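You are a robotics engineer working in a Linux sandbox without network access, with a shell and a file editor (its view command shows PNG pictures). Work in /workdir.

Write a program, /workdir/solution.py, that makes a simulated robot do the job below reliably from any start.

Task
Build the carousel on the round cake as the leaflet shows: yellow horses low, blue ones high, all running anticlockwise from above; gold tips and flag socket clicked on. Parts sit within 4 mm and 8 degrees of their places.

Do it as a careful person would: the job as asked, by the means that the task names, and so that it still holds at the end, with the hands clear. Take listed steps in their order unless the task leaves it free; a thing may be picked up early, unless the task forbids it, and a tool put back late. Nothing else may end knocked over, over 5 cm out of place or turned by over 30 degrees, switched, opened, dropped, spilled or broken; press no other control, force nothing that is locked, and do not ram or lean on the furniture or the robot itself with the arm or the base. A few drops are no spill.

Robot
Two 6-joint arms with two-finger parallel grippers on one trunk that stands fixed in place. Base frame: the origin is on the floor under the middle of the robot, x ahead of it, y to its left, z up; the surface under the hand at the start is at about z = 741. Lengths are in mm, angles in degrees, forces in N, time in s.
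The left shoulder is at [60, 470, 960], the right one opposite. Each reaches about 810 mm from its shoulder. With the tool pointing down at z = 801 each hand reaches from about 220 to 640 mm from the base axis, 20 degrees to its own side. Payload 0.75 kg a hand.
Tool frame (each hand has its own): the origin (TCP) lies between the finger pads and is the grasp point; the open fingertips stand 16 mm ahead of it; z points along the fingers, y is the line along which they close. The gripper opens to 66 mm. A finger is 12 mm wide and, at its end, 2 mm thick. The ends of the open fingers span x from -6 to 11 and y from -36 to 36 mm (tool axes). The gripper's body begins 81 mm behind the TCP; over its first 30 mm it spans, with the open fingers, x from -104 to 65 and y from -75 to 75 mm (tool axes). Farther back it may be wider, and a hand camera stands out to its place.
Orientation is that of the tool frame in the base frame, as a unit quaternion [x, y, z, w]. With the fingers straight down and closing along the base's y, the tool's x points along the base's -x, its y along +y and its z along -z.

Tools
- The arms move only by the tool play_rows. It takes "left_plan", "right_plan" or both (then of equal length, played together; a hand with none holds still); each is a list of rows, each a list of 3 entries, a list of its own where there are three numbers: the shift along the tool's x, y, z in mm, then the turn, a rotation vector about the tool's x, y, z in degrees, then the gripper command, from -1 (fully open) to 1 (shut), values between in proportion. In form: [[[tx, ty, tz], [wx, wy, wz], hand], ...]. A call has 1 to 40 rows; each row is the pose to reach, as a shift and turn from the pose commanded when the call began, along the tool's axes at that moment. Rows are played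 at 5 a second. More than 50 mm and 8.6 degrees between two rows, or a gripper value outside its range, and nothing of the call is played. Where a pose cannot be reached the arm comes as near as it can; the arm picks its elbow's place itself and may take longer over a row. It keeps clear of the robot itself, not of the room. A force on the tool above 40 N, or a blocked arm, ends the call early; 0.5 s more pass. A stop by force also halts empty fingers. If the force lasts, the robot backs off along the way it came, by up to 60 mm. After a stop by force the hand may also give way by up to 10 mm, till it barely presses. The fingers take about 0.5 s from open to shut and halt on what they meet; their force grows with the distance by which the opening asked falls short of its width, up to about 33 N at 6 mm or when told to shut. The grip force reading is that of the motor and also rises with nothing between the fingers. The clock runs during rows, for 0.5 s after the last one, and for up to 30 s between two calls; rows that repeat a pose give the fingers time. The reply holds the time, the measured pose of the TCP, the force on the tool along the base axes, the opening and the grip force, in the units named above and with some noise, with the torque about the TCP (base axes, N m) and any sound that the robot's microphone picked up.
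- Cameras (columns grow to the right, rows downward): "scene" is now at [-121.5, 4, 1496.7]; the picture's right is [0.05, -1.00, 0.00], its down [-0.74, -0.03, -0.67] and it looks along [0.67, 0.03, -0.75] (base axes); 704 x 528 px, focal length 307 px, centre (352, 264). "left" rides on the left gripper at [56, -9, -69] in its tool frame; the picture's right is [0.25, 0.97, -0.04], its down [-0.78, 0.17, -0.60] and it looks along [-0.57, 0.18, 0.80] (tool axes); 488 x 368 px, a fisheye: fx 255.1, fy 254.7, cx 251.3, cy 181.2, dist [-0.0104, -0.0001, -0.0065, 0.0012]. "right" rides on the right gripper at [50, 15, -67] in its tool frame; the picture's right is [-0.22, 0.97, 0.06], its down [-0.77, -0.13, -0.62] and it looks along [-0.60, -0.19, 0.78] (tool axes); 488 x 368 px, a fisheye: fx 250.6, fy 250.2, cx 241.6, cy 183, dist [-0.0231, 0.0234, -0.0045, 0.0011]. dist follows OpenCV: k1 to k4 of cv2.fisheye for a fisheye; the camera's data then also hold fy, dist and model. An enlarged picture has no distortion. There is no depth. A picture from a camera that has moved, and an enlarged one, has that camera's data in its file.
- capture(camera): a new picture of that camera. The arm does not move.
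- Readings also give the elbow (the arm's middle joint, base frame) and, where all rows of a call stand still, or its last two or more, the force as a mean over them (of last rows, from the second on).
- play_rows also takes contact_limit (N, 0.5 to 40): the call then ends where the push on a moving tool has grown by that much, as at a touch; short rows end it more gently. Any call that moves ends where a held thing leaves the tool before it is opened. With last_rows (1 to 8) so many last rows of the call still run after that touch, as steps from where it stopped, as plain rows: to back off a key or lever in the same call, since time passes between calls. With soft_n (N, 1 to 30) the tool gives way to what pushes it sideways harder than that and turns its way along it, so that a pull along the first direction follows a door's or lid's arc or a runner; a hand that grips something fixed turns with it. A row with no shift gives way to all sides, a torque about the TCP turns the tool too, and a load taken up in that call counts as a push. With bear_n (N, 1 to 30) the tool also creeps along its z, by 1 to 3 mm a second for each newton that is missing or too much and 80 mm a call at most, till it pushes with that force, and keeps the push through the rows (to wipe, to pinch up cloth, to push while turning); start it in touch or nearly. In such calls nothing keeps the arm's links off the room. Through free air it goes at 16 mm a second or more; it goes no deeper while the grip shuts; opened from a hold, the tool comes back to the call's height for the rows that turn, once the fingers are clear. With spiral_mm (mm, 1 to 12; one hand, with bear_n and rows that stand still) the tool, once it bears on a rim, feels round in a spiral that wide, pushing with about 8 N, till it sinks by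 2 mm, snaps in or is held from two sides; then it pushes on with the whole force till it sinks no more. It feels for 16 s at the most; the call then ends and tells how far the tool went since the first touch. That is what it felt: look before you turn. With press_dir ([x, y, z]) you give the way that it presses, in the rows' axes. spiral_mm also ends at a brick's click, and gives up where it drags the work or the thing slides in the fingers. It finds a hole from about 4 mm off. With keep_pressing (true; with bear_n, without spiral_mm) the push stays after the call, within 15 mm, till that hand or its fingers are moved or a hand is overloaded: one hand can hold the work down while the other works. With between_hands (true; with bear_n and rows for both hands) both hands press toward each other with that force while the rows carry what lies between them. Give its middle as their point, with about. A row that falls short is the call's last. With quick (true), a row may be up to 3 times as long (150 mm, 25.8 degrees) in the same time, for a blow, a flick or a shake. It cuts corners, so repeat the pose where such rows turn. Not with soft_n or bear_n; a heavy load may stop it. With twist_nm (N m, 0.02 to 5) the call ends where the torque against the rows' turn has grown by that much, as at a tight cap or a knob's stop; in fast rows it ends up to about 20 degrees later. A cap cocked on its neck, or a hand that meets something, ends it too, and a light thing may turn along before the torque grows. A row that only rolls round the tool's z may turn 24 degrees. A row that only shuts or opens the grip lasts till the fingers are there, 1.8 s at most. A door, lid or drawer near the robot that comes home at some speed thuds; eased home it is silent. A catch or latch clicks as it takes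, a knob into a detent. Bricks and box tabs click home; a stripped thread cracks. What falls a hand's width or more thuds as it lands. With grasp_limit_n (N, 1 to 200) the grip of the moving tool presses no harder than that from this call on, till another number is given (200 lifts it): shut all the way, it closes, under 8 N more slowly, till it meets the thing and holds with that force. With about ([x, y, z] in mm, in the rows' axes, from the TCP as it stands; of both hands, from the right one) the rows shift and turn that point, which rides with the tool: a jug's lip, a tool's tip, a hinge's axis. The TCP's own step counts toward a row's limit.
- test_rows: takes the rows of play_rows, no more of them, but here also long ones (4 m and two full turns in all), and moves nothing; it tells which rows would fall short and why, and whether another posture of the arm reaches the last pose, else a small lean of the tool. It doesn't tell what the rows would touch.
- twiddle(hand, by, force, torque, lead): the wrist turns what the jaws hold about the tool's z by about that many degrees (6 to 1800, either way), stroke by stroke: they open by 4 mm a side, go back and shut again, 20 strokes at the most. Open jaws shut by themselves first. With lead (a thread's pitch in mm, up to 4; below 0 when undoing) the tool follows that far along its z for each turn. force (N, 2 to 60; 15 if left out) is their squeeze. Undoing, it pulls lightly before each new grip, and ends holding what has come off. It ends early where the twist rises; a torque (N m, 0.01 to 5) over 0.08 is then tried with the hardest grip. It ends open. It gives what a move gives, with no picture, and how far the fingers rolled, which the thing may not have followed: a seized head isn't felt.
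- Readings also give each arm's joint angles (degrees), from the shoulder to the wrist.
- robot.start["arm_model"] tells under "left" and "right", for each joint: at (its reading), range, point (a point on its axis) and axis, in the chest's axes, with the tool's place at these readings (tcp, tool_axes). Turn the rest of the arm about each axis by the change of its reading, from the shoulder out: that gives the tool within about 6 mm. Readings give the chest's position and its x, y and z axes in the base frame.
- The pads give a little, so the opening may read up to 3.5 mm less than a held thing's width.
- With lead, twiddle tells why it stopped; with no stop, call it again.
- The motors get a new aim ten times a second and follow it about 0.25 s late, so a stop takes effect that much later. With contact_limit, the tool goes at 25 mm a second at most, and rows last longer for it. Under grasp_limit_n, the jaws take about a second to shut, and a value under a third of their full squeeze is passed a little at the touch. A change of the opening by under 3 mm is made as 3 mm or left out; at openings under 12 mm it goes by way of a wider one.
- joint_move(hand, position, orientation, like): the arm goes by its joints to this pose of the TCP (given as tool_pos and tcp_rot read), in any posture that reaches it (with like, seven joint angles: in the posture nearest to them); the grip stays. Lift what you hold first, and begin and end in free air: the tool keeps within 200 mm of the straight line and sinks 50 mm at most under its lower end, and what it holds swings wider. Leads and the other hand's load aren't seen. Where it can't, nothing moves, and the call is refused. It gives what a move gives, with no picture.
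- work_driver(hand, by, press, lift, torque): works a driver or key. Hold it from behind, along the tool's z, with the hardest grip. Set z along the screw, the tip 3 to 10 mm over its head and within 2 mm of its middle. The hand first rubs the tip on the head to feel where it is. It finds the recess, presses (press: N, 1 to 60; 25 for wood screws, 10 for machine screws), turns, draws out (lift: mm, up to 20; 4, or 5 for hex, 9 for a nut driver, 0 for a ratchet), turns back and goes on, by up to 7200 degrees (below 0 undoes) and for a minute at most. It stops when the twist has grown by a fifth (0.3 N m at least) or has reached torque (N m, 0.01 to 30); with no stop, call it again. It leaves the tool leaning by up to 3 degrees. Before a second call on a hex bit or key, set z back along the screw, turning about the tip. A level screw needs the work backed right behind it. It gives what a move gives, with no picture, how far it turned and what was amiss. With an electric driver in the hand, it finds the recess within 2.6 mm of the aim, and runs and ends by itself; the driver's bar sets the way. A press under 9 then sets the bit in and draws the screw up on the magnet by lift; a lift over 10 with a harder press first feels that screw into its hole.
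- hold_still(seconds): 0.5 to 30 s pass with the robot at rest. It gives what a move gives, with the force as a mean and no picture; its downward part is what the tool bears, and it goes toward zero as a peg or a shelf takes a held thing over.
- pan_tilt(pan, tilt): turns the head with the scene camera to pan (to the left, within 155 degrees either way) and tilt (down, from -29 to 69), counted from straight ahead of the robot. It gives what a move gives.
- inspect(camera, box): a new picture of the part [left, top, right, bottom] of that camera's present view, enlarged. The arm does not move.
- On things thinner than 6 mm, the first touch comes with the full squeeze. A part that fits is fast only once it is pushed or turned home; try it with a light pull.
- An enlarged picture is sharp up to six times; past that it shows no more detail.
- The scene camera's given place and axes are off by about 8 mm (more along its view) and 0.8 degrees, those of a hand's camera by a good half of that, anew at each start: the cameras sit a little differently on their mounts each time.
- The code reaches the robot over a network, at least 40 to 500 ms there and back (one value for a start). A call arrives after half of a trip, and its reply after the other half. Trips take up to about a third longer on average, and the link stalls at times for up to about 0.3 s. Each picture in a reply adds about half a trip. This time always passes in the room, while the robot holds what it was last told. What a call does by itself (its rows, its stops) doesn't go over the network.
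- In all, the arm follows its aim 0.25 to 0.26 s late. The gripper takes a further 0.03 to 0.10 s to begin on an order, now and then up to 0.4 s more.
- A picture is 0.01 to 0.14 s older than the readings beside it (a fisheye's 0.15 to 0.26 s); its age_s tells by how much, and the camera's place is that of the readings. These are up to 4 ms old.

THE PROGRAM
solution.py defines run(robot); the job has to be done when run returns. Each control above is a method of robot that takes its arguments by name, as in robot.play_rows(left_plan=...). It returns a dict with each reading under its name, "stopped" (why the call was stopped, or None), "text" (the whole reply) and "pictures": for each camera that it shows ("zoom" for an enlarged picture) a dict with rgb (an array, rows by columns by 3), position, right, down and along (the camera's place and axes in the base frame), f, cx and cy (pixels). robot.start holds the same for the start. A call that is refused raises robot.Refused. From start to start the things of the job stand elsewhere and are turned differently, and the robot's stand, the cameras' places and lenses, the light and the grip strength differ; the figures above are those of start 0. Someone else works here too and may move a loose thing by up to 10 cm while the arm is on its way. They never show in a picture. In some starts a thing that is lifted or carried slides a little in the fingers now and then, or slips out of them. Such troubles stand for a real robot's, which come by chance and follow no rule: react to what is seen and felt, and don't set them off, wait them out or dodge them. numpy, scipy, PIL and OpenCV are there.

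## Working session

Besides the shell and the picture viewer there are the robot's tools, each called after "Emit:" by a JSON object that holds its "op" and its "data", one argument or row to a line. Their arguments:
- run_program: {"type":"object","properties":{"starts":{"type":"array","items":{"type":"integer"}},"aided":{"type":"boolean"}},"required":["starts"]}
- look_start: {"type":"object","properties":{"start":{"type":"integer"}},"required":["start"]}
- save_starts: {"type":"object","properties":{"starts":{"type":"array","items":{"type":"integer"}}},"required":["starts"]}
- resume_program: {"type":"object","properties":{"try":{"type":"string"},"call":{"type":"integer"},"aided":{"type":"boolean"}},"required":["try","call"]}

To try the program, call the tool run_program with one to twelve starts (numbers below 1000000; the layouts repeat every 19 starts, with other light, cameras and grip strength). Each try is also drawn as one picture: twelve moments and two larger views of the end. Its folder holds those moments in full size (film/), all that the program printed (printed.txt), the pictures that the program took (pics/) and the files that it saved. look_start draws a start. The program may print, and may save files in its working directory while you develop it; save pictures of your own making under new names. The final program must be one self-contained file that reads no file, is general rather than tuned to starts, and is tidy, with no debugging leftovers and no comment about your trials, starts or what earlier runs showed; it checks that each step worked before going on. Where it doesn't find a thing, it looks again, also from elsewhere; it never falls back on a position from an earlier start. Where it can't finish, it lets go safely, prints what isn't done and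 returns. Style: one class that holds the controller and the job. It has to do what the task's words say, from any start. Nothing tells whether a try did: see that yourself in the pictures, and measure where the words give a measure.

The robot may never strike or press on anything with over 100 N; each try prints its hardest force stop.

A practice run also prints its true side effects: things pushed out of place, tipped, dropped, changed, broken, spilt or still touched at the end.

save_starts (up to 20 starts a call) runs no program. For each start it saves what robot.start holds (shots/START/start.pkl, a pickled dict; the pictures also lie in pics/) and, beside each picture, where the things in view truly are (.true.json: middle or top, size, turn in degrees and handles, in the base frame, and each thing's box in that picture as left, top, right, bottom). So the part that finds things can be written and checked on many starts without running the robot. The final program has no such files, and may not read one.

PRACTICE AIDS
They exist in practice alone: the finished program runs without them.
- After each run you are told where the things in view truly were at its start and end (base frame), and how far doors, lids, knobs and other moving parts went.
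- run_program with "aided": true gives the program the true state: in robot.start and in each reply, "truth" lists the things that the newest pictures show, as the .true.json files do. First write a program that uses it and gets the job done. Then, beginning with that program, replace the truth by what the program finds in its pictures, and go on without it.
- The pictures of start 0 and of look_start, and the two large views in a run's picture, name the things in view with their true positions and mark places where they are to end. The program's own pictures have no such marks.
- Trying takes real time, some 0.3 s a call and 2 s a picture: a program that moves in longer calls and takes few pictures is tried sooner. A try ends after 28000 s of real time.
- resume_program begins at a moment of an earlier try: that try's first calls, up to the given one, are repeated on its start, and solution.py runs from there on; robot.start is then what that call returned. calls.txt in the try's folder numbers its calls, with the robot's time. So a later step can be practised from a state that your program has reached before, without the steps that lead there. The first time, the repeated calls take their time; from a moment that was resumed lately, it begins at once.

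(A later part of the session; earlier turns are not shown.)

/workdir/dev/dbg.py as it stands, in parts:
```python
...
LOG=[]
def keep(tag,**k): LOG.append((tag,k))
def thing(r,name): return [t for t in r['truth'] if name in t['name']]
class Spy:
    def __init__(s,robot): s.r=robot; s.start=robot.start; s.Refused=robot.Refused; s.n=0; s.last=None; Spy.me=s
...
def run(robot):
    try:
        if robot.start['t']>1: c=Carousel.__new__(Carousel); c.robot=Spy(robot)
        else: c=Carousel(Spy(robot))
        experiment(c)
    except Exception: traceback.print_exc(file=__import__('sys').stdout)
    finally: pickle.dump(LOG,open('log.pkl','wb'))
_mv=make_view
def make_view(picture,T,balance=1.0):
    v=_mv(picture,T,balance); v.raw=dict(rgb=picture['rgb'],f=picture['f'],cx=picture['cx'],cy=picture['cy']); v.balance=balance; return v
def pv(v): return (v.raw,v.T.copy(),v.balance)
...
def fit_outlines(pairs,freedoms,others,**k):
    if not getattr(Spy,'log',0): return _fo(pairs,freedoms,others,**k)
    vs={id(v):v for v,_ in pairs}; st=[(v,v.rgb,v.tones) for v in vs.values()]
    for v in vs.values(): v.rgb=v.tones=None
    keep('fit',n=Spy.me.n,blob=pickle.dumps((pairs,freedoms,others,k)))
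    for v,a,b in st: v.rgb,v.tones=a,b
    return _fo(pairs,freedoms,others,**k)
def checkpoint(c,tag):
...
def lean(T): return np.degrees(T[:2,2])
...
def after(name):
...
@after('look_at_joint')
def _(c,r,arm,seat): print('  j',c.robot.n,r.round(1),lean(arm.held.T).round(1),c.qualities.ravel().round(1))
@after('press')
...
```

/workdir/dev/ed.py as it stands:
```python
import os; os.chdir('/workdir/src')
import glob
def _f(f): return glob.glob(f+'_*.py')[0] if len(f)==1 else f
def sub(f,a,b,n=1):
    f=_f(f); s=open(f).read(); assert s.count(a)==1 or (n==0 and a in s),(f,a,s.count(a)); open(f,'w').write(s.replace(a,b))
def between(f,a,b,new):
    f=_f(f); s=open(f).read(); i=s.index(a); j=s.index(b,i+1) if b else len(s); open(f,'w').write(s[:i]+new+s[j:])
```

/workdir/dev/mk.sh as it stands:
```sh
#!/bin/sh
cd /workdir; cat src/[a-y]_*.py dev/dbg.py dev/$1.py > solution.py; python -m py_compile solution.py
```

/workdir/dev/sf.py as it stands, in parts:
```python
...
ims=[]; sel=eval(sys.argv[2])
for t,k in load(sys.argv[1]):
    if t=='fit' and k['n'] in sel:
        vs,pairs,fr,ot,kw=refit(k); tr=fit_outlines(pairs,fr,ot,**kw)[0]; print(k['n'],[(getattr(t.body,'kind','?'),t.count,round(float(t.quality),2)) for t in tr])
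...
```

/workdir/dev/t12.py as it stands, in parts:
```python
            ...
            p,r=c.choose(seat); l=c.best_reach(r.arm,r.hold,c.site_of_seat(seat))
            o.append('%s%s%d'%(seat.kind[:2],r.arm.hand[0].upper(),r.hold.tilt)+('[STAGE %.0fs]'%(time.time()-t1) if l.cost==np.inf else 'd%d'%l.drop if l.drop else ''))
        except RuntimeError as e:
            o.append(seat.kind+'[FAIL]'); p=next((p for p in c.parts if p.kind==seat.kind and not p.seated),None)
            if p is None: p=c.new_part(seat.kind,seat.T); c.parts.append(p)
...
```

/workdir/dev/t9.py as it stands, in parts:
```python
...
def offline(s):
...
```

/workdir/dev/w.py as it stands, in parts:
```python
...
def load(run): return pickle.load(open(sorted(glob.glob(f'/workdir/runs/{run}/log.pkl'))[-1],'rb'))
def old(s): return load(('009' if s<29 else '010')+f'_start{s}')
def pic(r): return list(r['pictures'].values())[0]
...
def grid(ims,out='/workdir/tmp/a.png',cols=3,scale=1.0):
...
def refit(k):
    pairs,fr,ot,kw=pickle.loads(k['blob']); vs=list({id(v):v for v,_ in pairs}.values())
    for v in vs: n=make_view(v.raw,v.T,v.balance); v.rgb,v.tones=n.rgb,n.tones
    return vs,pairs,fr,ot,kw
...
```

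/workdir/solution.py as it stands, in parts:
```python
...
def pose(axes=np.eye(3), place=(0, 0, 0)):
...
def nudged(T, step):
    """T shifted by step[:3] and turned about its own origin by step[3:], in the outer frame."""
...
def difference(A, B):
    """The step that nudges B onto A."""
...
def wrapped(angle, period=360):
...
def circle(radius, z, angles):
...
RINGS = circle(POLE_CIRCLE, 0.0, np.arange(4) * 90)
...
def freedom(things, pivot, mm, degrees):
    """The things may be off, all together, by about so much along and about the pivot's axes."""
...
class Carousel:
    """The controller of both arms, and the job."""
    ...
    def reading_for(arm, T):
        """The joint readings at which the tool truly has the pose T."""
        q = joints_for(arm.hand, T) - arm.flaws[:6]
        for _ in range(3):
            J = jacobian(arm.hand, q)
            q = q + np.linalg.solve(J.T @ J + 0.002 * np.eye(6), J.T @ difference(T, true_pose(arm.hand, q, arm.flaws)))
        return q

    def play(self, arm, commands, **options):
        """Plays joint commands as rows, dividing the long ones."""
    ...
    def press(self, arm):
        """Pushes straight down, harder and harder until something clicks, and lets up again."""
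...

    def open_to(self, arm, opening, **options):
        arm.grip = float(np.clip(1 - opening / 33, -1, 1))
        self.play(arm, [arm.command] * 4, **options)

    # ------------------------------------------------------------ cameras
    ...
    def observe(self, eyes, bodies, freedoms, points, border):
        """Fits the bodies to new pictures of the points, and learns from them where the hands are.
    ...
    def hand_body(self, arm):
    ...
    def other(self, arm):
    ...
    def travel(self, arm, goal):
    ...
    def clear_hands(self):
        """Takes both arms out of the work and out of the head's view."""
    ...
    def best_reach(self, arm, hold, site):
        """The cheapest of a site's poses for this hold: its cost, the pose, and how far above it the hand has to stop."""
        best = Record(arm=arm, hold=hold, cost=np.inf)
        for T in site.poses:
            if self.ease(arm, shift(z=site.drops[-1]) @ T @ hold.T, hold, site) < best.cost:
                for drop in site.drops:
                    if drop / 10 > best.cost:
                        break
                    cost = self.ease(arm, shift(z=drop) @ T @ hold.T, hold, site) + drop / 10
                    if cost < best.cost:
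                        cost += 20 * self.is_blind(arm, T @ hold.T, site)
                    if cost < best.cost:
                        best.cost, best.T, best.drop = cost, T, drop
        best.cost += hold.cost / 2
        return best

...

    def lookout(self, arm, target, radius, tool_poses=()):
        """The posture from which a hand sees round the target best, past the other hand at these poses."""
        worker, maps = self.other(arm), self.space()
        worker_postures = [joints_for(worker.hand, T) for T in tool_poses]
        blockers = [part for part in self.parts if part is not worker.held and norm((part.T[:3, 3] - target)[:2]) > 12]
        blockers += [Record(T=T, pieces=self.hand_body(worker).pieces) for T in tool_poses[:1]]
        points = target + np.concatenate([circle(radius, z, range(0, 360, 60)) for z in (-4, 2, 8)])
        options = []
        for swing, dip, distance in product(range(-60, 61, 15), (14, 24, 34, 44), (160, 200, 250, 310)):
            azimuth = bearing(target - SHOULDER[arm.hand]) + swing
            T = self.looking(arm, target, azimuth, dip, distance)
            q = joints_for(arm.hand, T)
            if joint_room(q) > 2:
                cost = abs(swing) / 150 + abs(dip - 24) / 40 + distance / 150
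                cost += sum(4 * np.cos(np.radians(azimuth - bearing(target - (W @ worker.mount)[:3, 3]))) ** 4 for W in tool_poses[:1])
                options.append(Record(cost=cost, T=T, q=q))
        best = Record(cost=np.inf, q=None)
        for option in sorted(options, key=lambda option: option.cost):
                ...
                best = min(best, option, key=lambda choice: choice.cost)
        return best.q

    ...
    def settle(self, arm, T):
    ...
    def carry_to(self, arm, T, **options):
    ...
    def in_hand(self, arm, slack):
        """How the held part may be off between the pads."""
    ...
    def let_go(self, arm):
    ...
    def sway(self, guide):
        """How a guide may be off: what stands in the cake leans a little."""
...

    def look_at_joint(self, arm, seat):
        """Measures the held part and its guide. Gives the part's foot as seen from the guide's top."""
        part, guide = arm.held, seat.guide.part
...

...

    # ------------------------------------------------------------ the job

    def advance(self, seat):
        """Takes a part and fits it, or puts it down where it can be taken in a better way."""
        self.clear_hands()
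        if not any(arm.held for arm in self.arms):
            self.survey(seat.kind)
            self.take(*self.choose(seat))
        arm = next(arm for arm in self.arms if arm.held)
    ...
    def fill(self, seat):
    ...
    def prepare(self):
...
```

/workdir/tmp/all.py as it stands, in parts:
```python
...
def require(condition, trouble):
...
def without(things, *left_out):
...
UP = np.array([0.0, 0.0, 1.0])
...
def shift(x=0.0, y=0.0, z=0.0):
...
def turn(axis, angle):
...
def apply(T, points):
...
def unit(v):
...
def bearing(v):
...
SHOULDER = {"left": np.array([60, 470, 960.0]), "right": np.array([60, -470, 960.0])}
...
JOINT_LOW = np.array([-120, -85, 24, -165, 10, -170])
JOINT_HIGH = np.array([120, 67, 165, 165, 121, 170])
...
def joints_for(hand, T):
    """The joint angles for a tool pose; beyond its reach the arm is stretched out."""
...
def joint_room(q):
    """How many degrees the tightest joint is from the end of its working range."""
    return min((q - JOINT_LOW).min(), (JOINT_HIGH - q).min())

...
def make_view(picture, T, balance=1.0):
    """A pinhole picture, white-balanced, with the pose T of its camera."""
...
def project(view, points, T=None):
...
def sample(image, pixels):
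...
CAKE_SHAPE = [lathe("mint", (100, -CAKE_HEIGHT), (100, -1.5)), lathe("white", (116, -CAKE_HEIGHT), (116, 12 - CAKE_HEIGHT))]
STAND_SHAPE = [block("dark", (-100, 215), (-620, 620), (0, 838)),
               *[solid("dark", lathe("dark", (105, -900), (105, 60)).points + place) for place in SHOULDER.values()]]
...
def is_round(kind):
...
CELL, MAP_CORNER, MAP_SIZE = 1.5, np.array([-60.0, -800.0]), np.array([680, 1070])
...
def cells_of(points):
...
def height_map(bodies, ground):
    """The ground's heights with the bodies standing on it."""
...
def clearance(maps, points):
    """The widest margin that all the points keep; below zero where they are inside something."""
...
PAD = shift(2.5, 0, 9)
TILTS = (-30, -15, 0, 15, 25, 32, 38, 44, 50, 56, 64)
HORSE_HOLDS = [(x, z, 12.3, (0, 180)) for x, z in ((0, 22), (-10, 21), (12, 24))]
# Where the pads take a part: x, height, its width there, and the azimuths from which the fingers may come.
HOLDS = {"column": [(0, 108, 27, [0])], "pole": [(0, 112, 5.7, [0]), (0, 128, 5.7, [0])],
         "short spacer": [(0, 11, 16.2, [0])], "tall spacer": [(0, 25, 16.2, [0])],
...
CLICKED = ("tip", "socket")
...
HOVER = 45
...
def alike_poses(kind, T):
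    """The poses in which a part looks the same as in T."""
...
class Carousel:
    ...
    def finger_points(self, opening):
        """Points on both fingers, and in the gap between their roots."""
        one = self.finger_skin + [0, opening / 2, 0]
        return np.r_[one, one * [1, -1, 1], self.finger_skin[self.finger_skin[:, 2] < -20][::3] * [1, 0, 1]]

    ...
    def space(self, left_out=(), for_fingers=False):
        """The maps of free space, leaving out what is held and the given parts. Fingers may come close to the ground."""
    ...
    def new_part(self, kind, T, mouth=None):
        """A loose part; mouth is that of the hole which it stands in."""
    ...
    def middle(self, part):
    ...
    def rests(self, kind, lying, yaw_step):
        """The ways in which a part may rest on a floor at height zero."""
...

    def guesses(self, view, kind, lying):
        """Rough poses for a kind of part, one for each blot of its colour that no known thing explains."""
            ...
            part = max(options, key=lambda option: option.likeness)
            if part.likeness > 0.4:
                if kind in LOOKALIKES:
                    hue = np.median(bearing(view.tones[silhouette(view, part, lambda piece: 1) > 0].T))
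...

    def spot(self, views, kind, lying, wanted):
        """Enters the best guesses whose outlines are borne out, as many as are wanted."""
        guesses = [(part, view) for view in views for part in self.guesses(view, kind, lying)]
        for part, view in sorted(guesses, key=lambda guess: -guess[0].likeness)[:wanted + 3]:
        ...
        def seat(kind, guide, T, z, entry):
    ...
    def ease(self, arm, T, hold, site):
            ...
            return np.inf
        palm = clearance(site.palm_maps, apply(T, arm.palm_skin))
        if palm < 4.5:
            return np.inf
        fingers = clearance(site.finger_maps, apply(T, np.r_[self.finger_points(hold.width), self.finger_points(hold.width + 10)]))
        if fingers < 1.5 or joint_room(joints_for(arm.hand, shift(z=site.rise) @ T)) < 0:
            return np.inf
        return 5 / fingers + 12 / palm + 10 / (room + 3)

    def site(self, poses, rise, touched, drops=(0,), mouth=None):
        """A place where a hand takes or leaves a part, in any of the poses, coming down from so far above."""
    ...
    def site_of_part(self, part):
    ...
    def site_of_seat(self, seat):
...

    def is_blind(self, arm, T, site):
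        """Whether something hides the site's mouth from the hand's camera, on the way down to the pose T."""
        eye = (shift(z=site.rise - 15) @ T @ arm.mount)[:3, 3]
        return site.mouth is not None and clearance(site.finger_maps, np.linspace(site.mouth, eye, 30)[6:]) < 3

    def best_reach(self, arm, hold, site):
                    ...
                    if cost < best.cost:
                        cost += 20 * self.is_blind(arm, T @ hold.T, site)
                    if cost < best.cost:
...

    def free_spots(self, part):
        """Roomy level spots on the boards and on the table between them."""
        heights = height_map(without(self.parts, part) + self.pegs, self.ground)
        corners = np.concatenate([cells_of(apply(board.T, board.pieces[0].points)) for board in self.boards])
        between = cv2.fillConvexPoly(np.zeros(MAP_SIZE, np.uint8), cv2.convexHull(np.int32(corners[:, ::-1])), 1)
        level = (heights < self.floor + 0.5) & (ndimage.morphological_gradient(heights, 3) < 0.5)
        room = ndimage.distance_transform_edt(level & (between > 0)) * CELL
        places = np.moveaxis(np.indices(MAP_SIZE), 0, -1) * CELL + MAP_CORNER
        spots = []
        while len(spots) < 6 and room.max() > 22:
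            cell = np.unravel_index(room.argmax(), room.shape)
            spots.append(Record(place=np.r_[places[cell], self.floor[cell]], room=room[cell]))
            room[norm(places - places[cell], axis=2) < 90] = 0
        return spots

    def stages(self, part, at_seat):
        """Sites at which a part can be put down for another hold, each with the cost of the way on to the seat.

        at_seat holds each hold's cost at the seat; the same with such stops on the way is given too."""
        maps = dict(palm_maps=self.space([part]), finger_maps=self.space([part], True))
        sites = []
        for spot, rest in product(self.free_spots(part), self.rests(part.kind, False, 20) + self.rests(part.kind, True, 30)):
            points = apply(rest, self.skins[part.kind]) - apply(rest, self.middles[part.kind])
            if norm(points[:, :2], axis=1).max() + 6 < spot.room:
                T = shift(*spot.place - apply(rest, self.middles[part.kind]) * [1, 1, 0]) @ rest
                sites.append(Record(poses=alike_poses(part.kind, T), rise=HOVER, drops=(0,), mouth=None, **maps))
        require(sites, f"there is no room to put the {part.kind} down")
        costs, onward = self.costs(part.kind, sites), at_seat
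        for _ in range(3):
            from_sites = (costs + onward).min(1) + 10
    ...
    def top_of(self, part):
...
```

```bash
cd /workdir/dev; python - <<'E'
from ed import *
sub('p','cost += 20 * self.is_blind','cost += 8 * self.is_blind')
sub('p','''        require(sites, f"there is no room to put the {part.kind} down")
        costs, onward = self.costs(part.kind, sites), at_seat
''','''        if not sites:
            return [], at_seat
        costs, onward = self.costs(part.kind, sites), at_seat
''')
sub('p','''        if fingers < 1.5 or joint_room(joints_for(arm.hand, shift(z=site.rise) @ T)) < 0:
            return np.inf
''','''        room = min(room, joint_room(joints_for(arm.hand, shift(z=site.rise) @ T)))
        if fingers < 1.5 or room < 0:
            return np.inf
''')
sub('a','''    """How many degrees the tightest joint is from the end of its working range."""
    return min((q - JOINT_LOW).min(), (JOINT_HIGH - q).min())''','''    """How many degrees the tightest joint is from the end of its working range; those of a stretched elbow count half."""
    return min(((q - JOINT_LOW) * [1, 1, 0.5, 1, 1, 1]).min(), (JOINT_HIGH - q).min())''')
E
python - <<'E'
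s=open('t12.py').read()
s=s.replace("o.append(seat.kind+'[FAIL]');","o.append(seat.kind+'[FAIL seat %.0f takes %s]'%(c.costs(seat.kind,[c.site_of_seat(seat)]).min(),[(p.T[:2,3].round().tolist(),round(bearing(p.T[:,0])),float(c.costs(p.kind,[c.site_of_part(p)]).min().round())) for p in c.parts if p.kind==seat.kind and not p.seated])); pickle.dump(({k:v for k,v in c.__dict__.items() if k not in('robot','shoot','follow_cake')},seat),open(f'../tmp/fail{s}.pkl','wb'));")
s=s.replace("o.append('%s%s%d'","(l.cost+r.cost>9) and o.append('%s%s%d'").replace("if l.drop else ''))","if l.drop else '')+'c%.0f'%min(l.cost+r.cost,99))")
open('t12.py','w').write(s)
E
(python t12.py '22,23,24,27' > ../tmp/o1 2>&1 & python t12.py '28,31,34,36' > ../tmp/o2 2>&1; wait); cat ../tmp/o1 ../tmp/o2
```

```text
22 37s {} taL44d102c15 blue horse[FAIL seat 2 takes [([411.0, 258.0], -43, 2.0), ([520.0, 386.0], -147, 2.0)]]
23 48s {} taL38[STAGE 4s]c99 blL32[STAGE 6s]c99 blL15[STAGE 6s]c99 tip[FAIL seat 2 takes [([783.0, 122.0], 0, inf)]]
24 38s {} shL38d48c10 yeL15[STAGE 4s]c99 tip[FAIL seat 2 takes [([404.0, -372.0], 0, 2.0), ([436.0, -195.0], 0, 2.0)]]
27 42s {} pole[FAIL seat 2 takes [([640.0, 228.0], -9, 2.0), ([648.0, 283.0], -9, 2.0), ([656.0, 339.0], -9, 2.0), ([665.0, 395.0], -9, 2.0)]] taL44[STAGE 3s]c99 blL38[STAGE 5s]c99 blL44[STAGE 5s]c99
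28 46s {} blue horse[FAIL seat 2 takes [([239.0, 344.0], -67, inf)]]
31 40s {} taL44d42c9 blue horse[FAIL seat 2 takes [([312.0, 293.0], -20, 3.0), ([311.0, 416.0], 98, 2.0)]]
34 41s {} pole[FAIL seat 2 takes [([664.0, 279.0], 2, 2.0), ([662.0, 339.0], 2, 2.0), ([661.0, 399.0], 2, 2.0), ([659.0, 459.0], 2, 2.0)]] taL44[STAGE 3s]c99 blL50[STAGE 6s]c99 blL44[STAGE 5s]c99 tiR38[STAGE 4s]c99
36 39s {} taL44d54c9 tip[FAIL seat 2 takes [([763.0, 132.0], 0, inf)]]
```

```bash
cd /workdir/dev; grep -E "==|lag|end" ../runs/020_start27/printed.txt | head -12; python -c "
from w import *
L=load('020_start27')
for t,k in L:
    if t=='fit':
        pairs,fr,ot,kw=pickle.loads(k['blob']); col=[o for o in ot if getattr(o,'kind','')=='column']
        if col and getattr(pairs[0][1],'kind','')=='pole' and len(pairs)>3 and k['n']<175: print(k['n'],apply(inv(ot[-2].T)@col[0].T,(0,0,179.6)),pairs[0][1].T[2,3])
ims=[cv2.resize(pic([r for t,r,k in old(28) if t=='L'][0])['rgb'],(560,420))*1.5,cv2.resize(pic(old(28)[1][1])['rgb'],(560,420))]
grid(ims,cols=2); print([(t['name'],t['centre']) for t in old(28)[0][1]['truth'] if 'horse' in t['name']])
"; grep -n "STAND" *.py | head -3
```

```text
== column right cost 3.1 tilt 38 drop 0 cpu 0.5 74
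  lag [1.82 1.1  4.04] [1.4, 1.2, 4.1]
  end 108 [ 0.18 -0.18 -0.08  0.18 -0.1  -0.  ] [0.88 0.86] ([510.0, -9.0, 857.0], 0, 155.0, [768.0, 946.0])
== pole left cost 6.3 tilt 44 drop 0 cpu 1.5 108
  lag [ 2.46 -1.89  6.54] [-3.0, 6.1, 4.3]
  end 144 [-0.54  0.69  0.67  1.2   1.17 -0.  ] [0.93 0.99] ([553.0, -55.0, 839.0], 2, -106.0, [768.0, 910.0])
== pole left cost 3.3 tilt 38 drop 0 cpu 1.2 144
  lag [ 3.54 -3.21  8.11] [1.2, -2.8, 10.9]
  end 184 [-0.78  0.54  0.84  1.    1.27 -0.  ] [0.79 0.98] ([556.0, 32.0, 839.0], 2, -70.0, [768.0, 910.0])
== pole left cost 3.3 tilt 38 drop 0 cpu 1.1 184
  lag [ 1.57 -2.54  5.63] [2.5, -3.1, 2.1]
  end 232 [-0.12  0.81  0.87  1.27  0.23 -0.  ] [0.83 0.93] ([465.0, -52.0, 839.0], 1, -77.0, [768.0, 910.0])
127 [ 49.53   1.8  -32.65] 821.4764257802742
131 [ 30.17  -0.99 -46.83] 799.0673520150982
135 [ 30.24  -0.5  -46.98] 799.5084370340041
139 [ 28.63  -1.31 -49.11] 797.189669143457
163 [  2.66 -57.02 -12.32] 817.9532959366094
167 [ -4.74 -59.38 -22.86] 805.211417702341
171 [ -5.69 -60.04 -22.58] 804.7561415138398
[('sugar horse', [384.0, 279.0, 779.0]), ('sugar horse', [299.0, 396.0, 779.0]), ('sugar horse', [311.0, 256.0, 779.0]), ('sugar horse', [238.0, 344.0, 779.0])]
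```

View /workdir/tmp/a.png

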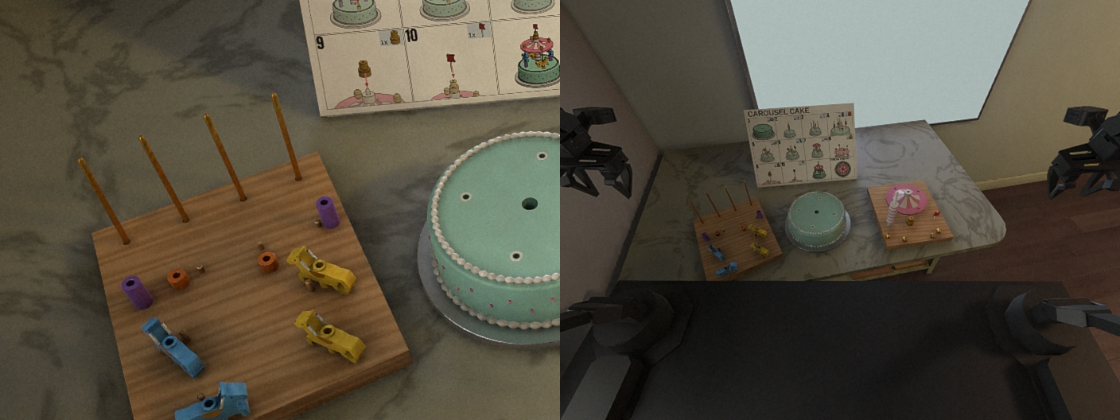

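```bash
cd /workdir/dev; python -c "
from t9 import *
for s in (28,21,33):
    c,st=offline(s); v=make_view(pic(old(s)[1][1]),c.scene_camera)
    P=np.dstack([*np.meshgrid(np.arange(140,230.),np.arange(-200,200.,10)),np.full((40,90),833.)]); g=np.median(np.abs(np.gradient(sample(v.tones[...,2],project(v,P)),axis=1)),0); print(s,140+g.argmax(),c.table)
"; python - <<'E'
from ed import *
sub('n',''', self.finger_skin[self.finger_skin[:, 2] < -20][::3] * [1, 0, 1]]''',']')
sub('n','''        """Points on both fingers, and in the gap between their roots."""
''','')
sub('c','(-100, 215)','(-100, 182)')
sub('p','cost += 8 * self.is_blind(arm, T @ hold.T, site)','cost += site.blind_cost * self.is_blind(arm, T @ hold.T, site)')
between('p','    def site(','    def is_blind','''    def maps(self, *touched):
        return Record(palm=self.space(), fingers=self.space(touched, True))

    def site_of_part(self, part, maps=None):
        """A site is where a hand takes or leaves a part: in any of the poses, coming down from so far above."""
        return Record(poses=alike_poses(part.kind, part.T), rise=HOVER, drops=(0,), maps=maps or self.maps(part),
                      mark=self.middle(part), blind_cost=4)

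    def site_of_seat(self, seat):
        """What slides freely into its seat may be let go early; what is pressed has to be seen well."""
        poses = alike_poses(seat.kind, seat.T) + [seat.T @ turn("z", 180)] * (seat.kind == "flag")
        drops = np.arange(0, seat.entry - 12, 6) if seat.kind.split()[-1] in ("pole", "spacer", "horse") else (0,)
        return Record(poses=poses, rise=seat.entry + 15, drops=drops, maps=self.maps(seat.guide.part),
                      mark=self.top_of(seat.guide.part), blind_cost=20 if seat.kind in CLICKED else 7)

''')
sub('p','''the site's mouth from''','''the site's mark from''')
sub('p','site.mouth is not None and clearance(site.finger_maps, np.linspace(site.mouth, eye, 30)[6:]) < 3','clearance(site.maps.fingers, np.linspace(site.mark, eye, 30)[6:]) < 3')
sub('p','site.palm_maps','site.maps.palm'); sub('p','site.finger_maps','site.maps.fingers')
between('p','    def free_spots','        if not sites:','''    def free_spots(self, part):
        """Roomy level spots on the boards and on the table between them, rather those that both arms reach."""
        heights = height_map(without(self.parts, part) + self.pegs, self.ground)
        corners = np.concatenate([cells_of(apply(board.T, board.pieces[0].points)) for board in self.boards])
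        between = cv2.fillConvexPoly(np.zeros(MAP_SIZE, np.uint8), cv2.convexHull(np.int32(corners[:, ::-1])), 1)
        level = (heights < self.floor + 0.5) & (ndimage.morphological_gradient(heights, 3) < 0.5)
        room = ndimage.distance_transform_edt(level) * CELL * between
        places = np.moveaxis(np.indices(MAP_SIZE), 0, -1) * CELL + MAP_CORNER
        far = np.max([norm(places - shoulder[:2], axis=2) for shoulder in SHOULDER.values()], 0)
        merit = (np.minimum(room, 25 if is_round(part.kind) else 45) + 60 - far / 25) * (room > 14)
        spots = []
        while len(spots) < 8 and merit.max() > 0:
            cell = np.unravel_index(merit.argmax(), merit.shape)
            spots.append(np.r_[places[cell], self.floor[cell]])
            merit[norm(places - places[cell], axis=2) < 70] = 0
        return spots

    def stages(self, part, at_seat):
        """Sites at which a part can be put down for another hold, each with the cost of the way on to the seat.

        at_seat holds each hold's cost at the seat; the same with such stops on the way is given too."""
        maps, sites = self.maps(part), []
        for spot, rest in product(self.free_spots(part), self.rests(part.kind, False, 20) + self.rests(part.kind, True, 30)):
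            T = shift(*spot - apply(rest, self.middles[part.kind]) * [1, 1, 0]) @ rest
            points = apply(T, self.skins[part.kind]) + 0.5 * UP
            under = self.ground[tuple(cells_of(points + 4 * unit(points - spot)).T)]
            if np.ptp(under) < 1 and clearance(maps.fingers, points) >= 6:
                sites.append(self.site_of_part(self.new_part(part.kind, T), maps))
''')
sub('f','50, 56, 64)','50, 55, 60, 66)')
sub('f','[(0, 112, 5.7, [0]), (0, 128, 5.7, [0])]','[(0, z, 5.7, [0]) for z in (112, 133)]')
sub('o','''            if part.likeness > 0.4:
''','''            if part.likeness > 0.4 and (anywhere or floor > self.table + 5):
''')
sub('o','def guesses(self, view, kind, lying):','def guesses(self, view, kind, lying, anywhere):')
sub('o','def spot(self, views, kind, lying, wanted):','def spot(self, views, kind, lying, wanted, anywhere=False):')
sub('o','self.guesses(view, kind, lying)]','self.guesses(view, kind, lying, anywhere)]')
E
(python t12.py 'range(19,29)' > ../tmp/o1 2>&1 & python t12.py 'range(29,38)' > ../tmp/o2 2>&1; wait); cat ../tmp/o1 ../tmp/o2 | sed 's/ [0-9]s\]c99/]/g'
```

```text
28 176 730.0775862068965
21 177 742.0258620689655
33 187 737.0086206896551
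19 43s {} taL50d54c10 blL32[STAGE]
20 39s {} shL50d78c15 yeL32[STAGE]
21 38s {} shL38d48c9 yeL55d48c14
22 36s {} taL44d90c13 blL15[STAGE]
23 44s {} taL55d72c20 blL32[STAGE] blL15[STAGE]
24 36s {} shL38d48c10 yeL15[STAGE] tiR38[STAGE]
25 32s {} taL60d84c14 shR50d90c14 blL15[STAGE]
26 36s {} shL32d78c13 yeL32[STAGE]
27 39s {} poL50d6c13 taL50d66c13 blL38[STAGE] blL44[STAGE]
28 29s {}
29 41s {} taL44d84c13 yeL-30d12c15 blL32[STAGE]
30 41s {'yellow horse': 1} poL50d6c13 taL55d72c13 yellow horse[FAIL seat 2 takes []] blL32[STAGE]
31 41s {} taL44d42c9 blL38[STAGE]
32 38s {} shL50d96c15 yeL38[STAGE]
33 38s {} taL38d90c15 shR44d84c14 blL44[STAGE]
34 44s {} poL60d6c14 taL38[STAGE] shL55d66c13 blL38[STAGE] blL44[STAGE] tiR38[STAGE]
35 38s {} taL44d42c9 blL38[STAGE]
36 31s {} taL44d54c9
37 39s {} shL32[STAGE] yeL38[STAGE] yeL38[STAGE]
```

```bash
cd /workdir/dev; python - <<'E'
from ed import *
sub('c','(-100, 182)','(-100, 188)')
sub('p','''                    if cost < best.cost:
                        cost += site.blind_cost * self.is_blind(arm, T @ hold.T, site)
                    if cost < best.cost:
                        best.cost, best.T, best.drop = cost, T, drop
''','''                    blind = cost < best.cost and self.is_blind(arm, T @ hold.T, site)
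                    if cost + blind * site.blind_cost < best.cost:
                        best.cost, best.T, best.drop, best.blind = cost + blind * site.blind_cost, T, drop, blind
''')
between('p','    def lookout(','            azimuth = bearing','''    def lookout(self, arm, target, radius, tool_poses=()):
        """The posture from which a hand sees round the target best, past the other hand at these poses."""
        worker, maps = self.other(arm), self.space()
        worker_postures = [joints_for(worker.hand, T) for T in tool_poses] + [worker.q]
        blockers = [part for part in self.parts if part is not worker.held and norm((part.T[:3, 3] - target)[:2]) > radius + 4]
        blockers += [Record(T=T, pieces=self.hand_body(worker).pieces) for T in tool_poses[:1]]
        points = target + np.concatenate([circle(radius, z, range(0, 360, 60)) for z in (-4, 2, 8)])
        options = []
        for swing, dip, distance in product(range(-60, 61, 15), (12, 22, 32, 44), radius + np.array([150, 190, 240, 300])):
''')
sub('p','abs(dip - 24) / 40','abs(dip - 22) / 40')
sub('p','''        return best.q''','''        require(best.q is not None, f"the {arm.hand} hand found no place to look from")
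        return best.q''')
between('q','    def look_at_joint','    # ------------------------------------------------------------ the job','''    def look_at_joint(self, seat, reach):
        """Measures the held part and its guide. Gives the part's foot as seen from the guide's top."""
        arm, part, guide = reach.arm, reach.arm.held, seat.guide.part
        eyes = [arm, self.other(arm)] + [None] * (reach.blind or seat.kind in ("column", "pole", "canopy"))
        for slack in (1, 3):
            points = np.r_[[self.top_of(guide) - 10 * UP], apply(part.T, self.skins[part.kind][self.skins[part.kind][:, 2] < 55])]
            self.qualities = self.observe(eyes, [part, guide], [self.in_hand(arm, slack), self.sway(guide)], points, 10 * slack)
            if self.qualities[0].max() > 0.5 and (self.qualities[1].max() > 0.5 or part.T[2, 3] < self.top_of(guide)[2]):
                return part.T[:3, 3] - self.top_of(guide)
        raise RuntimeError(f"the {part.kind} could not be made out over its place")

    def over(self, seat, reach, gap):
        """The pose of the held part with its foot so far above its guide's top: upright, as far as the arm allows."""
        arm, upright = reach.arm, pose(reach.T[:3, :3], self.top_of(seat.guide.part) + gap * UP)
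        as_planned = difference(upright @ arm.hold.T, upright @ inv(arm.grasp)) * [0, 0, 0, 1, 1, 1]
        leaning = [nudged(upright, as_planned * share) for share in np.linspace(0, 1, 5)]
        return next((T for T in leaning if joint_room(joints_for(arm.hand, T @ inv(arm.grasp))) > 0), leaning[-1])

    def align(self, seat, reach):
        for tolerance in (0.7, 0.7, 0.7, 0.8, 0.8, 0.9, 1.0, 1.1, 1.2, 1.3):
            offset = self.look_at_joint(seat, reach)
            if norm(offset[:2]) < tolerance and offset[2] < 7:
                return
            self.carry_to(reach.arm, self.over(seat, reach, 4))
        raise RuntimeError(f"the {seat.kind} could not be lined up")

    def engage(self, seat, reach):
        """Lines the part up with its guide and lowers it until it has entered. A tight fit only has to be centred."""
        for _ in range(4):
            self.align(seat, reach)
            self.carry_to(reach.arm, self.over(seat, reach, -6.5), learn=False, stride=3)
            offset = self.look_at_joint(seat, reach)
            if norm(offset[:2]) < 2 and offset[2] < -3.2 or seat.kind in CLICKED and (norm(offset[:2]) < 1.3 or self.clicked):
                return
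            self.carry_to(reach.arm, self.over(seat, reach, 8), learn=False)
        raise RuntimeError(f"the {seat.kind} would not go in")

    def lower(self, arm, start, end):
        """Slides the held part down its guide, a stretch at a time, as long as it follows."""
        for share in np.linspace(0, 1, int((start - end)[2, 3] / 25) + 2)[1:]:
            goal = nudged(start, difference(end, start) * share)
            self.carry_to(arm, goal, learn=False, stride=4)
            require((arm.held.T - goal)[2, 3] < 8, f"the {arm.held.kind} stuck on its way down")

    def thread_canopy(self, seat, reach):
        """Brings the canopy's holes over the tops of the poles, however these lean, and lowers it on to them."""
        arm, tops = reach.arm, np.array([self.top_of(other.part) for other in self.seats if other.kind == "pole"])
        level = pose(reach.T[:3, :3], [*reach.T[:2, 3], tops[:, 2].mean()])

        def placed(x):
            return nudged(level, np.r_[x[:2], 0, 0, 0, x[2]])

        best = least_squares(lambda x: np.r_[cdist(tops, apply(placed(x), RINGS * self.scale)).min(1) ** 2, x[:2]], np.zeros(3)).x
        self.lower(arm, arm.held.T, shift(z=8) @ placed(best))
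        for change in [(0, 0, 0), (0, 0, 1.5), (0, 0, -1.5), *circle(1.5, 0, range(0, 360, 90))]:
            goal = placed(best + change)
            self.look_at_joint(seat, reach)
            self.settle(arm, shift(z=4) @ goal @ inv(arm.grasp))
            self.carry_to(arm, shift(z=-8) @ goal, learn=False, stride=3)
            self.look_at_joint(seat, reach)
            if (arm.held.T - level)[2, 3] < -4:
                return shift(z=-8) @ goal
            self.carry_to(arm, shift(z=8) @ goal, learn=False)
        raise RuntimeError("the canopy would not go on to the poles")

    def fit(self, seat, reach):
        """Brings the held part to its seat while the other hand watches."""
        arm, watcher, part = reach.arm, self.other(reach.arm), reach.arm.held
        end = shift(z=reach.drop + 1) @ reach.T
        stops = [T @ inv(arm.grasp) for T in (self.over(seat, reach, 4), self.over(seat, reach, 50), end)]
        mark = self.top_of(seat.guide.part)
        post = self.lookout(watcher, mark - 50 * UP, 70, stops) if seat.kind == "canopy" else self.lookout(watcher, mark, 8, stops)
        self.open_to(watcher, 66)
        self.travel(watcher, post)
        self.travel(arm, self.reading_for(arm, self.over(seat, reach, 15) @ inv(arm.grasp)))
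        self.clicked = False
        self.engage(seat, reach)
        if seat.kind in CLICKED:
            self.press(arm)
        else:
            self.lower(arm, self.thread_canopy(seat, reach) if seat.kind == "canopy" else self.over(seat, reach, -6.5), end)
        part.T = reach.T
        self.let_go(arm)
        self.check_seat(seat, part)

    def play_in_seat(self, part):
        pivot = shift(*part.T[:2, 3], max(part.T[2, 3], self.cake.T[2, 3] - 15))
        return freedom([part], pivot, (0.8, 0.8, 2), (1.5, 1.5, 2 if part.kind == "canopy" else 0 if is_round(part.kind) else 8))

    def check_seat(self, seat, part):
        """Looks whether the part sits where it should."""
        wanted = part.T
        self.qualities = self.observe(self.arms, [part], [self.play_in_seat(part)], apply(part.T, self.skins[part.kind]), 10)
        self.error = difference(part.T, wanted)
        part.seated, seat.part, seat.T = True, part, wanted

    def review(self):
        """Looks at all that stands on the cake, with the head and the free hands."""
        parts = [seat.part for seat in self.seats if seat.part]
        points = np.concatenate([apply(part.T, self.skins[part.kind]) for part in parts])
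        eyes = [arm for arm in self.arms if not arm.held]
        for arm in eyes:
            self.open_to(arm, 66)
            self.travel(arm, self.lookout(arm, self.cake.T[:3, 3] + 40 * UP, 110))
        self.qualities = self.observe([*eyes, None], parts, [self.play_in_seat(part) for part in parts], points, 5)
        self.clear_hands()

''')
sub('q','''        self.clear_hands()
        if not any(arm.held''','''        self.clear_hands()
        if seat.kind == "canopy":
            self.review()
        if not any(arm.held''')
sub('q','for _ in range(3):\n            try','for _ in range(6):\n            try')
sub('m','''    def open_to(self, arm, opening, **options):
        arm.grip = float(np.clip(1 - opening / 33, -1, 1))
        self.play(arm, [arm.command] * 4, **options)''','''    def open_to(self, arm, opening, **options):
        before, arm.grip = arm.grip, float(np.clip(1 - opening / 33, -1, 1))
        if arm.grip != before:
            self.play(arm, [arm.command] * 4, **options)''')
E
python - <<'E'
s=open('dbg.py').read()
s=s.replace("def _(c,r,arm,seat): print('  j',c.robot.n,r.round(1),lean(arm.held.T)","def _(c,r,seat,reach): print('  j',c.robot.n,r.round(1),lean(reach.arm.held.T)")
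s=s.replace("LOG=[]\n","""LOG=[]
import builtins; _out=open('debug.txt','w'); NOTES=[]
def print(*a,**k):
    t=' '.join(map(str,a)); _out.write(t+'\\n'); _out.flush()
    if not t.startswith((' ','==','CHECK')) or 'STOP' in t or ('SOUND' in t and 'snap' not in t): NOTES.append(f'{Spy.me.n} '+t.strip()[:110])
""",1)
s=s.replace("except Exception: traceback.print_exc(file=__import__('sys').stdout)","except Exception: print(' '+traceback.format_exc()); print(traceback.format_exc().splitlines()[-1])")
s=s.replace("finally: pickle.dump(LOG,open('log.pkl','wb'))","finally: pickle.dump(LOG,open('log.pkl','wb')); open('notes.txt','w').write('\\n'.join(NOTES)+'\\n'); builtins.print(len(NOTES),'notes')")
s=s.replace("def keep(tag,**k): LOG.append((tag,k))","""def keep(tag,**k):
    if tag=='fit': pickle.dump(k,open('fit_%04d.pkl'%k['n'],'ab'))
    else: LOG.append((tag,k))""")
s=s.replace("v.raw=dict(rgb=picture['rgb'],","v.raw=dict(jpg=cv2.imencode('.jpg',np.asarray(picture['rgb'],np.uint8),[1,97,7,0x111111])[1],")
s=s.replace("if not getattr(Spy,'log',0): return","if not getattr(Spy,'log',0) or __import__('sys')._getframe(1).f_code.co_name!='observe': return")
s=s[:s.index('def go(')]+'''@after('review')
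def _(c,r):
    for s,q in zip([s for s in c.seats if s.part],c.qualities): print('  rev',s.kind,difference(s.part.T,s.T).round(1),q.round(1))
@after('put_down')
def _(c,r,arm,T): print('  down',c.robot.n,T[:3,3].round(),T[2,2].round(1))
def judge(c):
    r=c.robot.inspect(camera='scene',box=[200,100,520,340]); T=r.get('truth',[]); C=[t for t in T if 'cake' in t['name']]
    if not C: return
    C=C[0]; o=[]
    for t in T:
        d=np.array(t['centre'])-C['centre']
        if t is not C and norm(d[:2])<110: o.append('%s r%.0f a%.0f z%.0f t%d'%(t['name'].split()[-1][:4],norm(d[:2]),wrapped(bearing(d)-C['yaw']-45,90),d[2],t['tilt'])+(' y%.0f'%wrapped(t['yaw']-C['yaw']-45*('horse' in t['name']),90) if t['name'].split()[-1] in('horse','flag','canopy') else ''))
    print(' JUDGE',' | '.join(o))
def go(c,seats):
    for s in seats:
        if not s.part and s.guide.part and not any(a.held and a.held.kind!=s.kind for a in c.arms):
            try: c.fill(s)
            except RuntimeError as e:
                print('GAVE UP',e); checkpoint(c,'fail')
                if s.kind in('column','pole','canopy') or 'spacer' in s.kind: break
            else: checkpoint(c,s.kind)
    c.clear_hands(); c.review(); judge(c); print('DONE',sum(bool(s.part) for s in c.seats),c.reply['t'])
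'''
open('dbg.py','w').write(s)
s=open('w.py').read()
s=s.replace("n=make_view(v.raw,v.T,v.balance)","n=make_view(dict(v.raw,rgb=cv2.imdecode(v.raw['jpg'],1)) if 'jpg' in v.raw else v.raw,v.T,v.balance)")
s+='''def rdir(run): return sorted(glob.glob(f'/workdir/runs/*{run}' if 'start' in str(run) else f'/workdir/runs/*_start{run}'))[-1]
def fits(run,sel):
    for n in sel:
        f=f'{rdir(run)}/fit_{n:04d}.pkl'
        if os.path.exists(f): yield pickle.load(open(f,'rb'))
def load(run): return pickle.load(open(rdir(run)+'/log.pkl','rb'))
def state(run,n):
    c=Carousel.__new__(Carousel); c.__dict__.update(pickle.load(open(f'{rdir(run)}/state_{n}.pkl','rb'))); return c
'''
open('w.py','w').write(s)
s=open('sf.py').read()
s=s.replace("for t,k in load(sys.argv[1]):\n    if t=='fit' and k['n'] in sel:","for k in fits(sys.argv[1],sel):\n    if 1:")
open('sf.py','w').write(s)
E
cat > xa.py <<'E'
def experiment(c):
    c.prepare(); Spy.log=1; checkpoint(c,'ready'); go(c,c.seats)
E
sh mk.sh xa; df -h /workdir | tail -1; du -sh ../runs; python -m pyflakes ../solution.py 2>&1 | head
```

```text
/dev/vda        252G  3.8G   78G   5% /
2.2G	../runs
python3.13: No module named pyflakes
```

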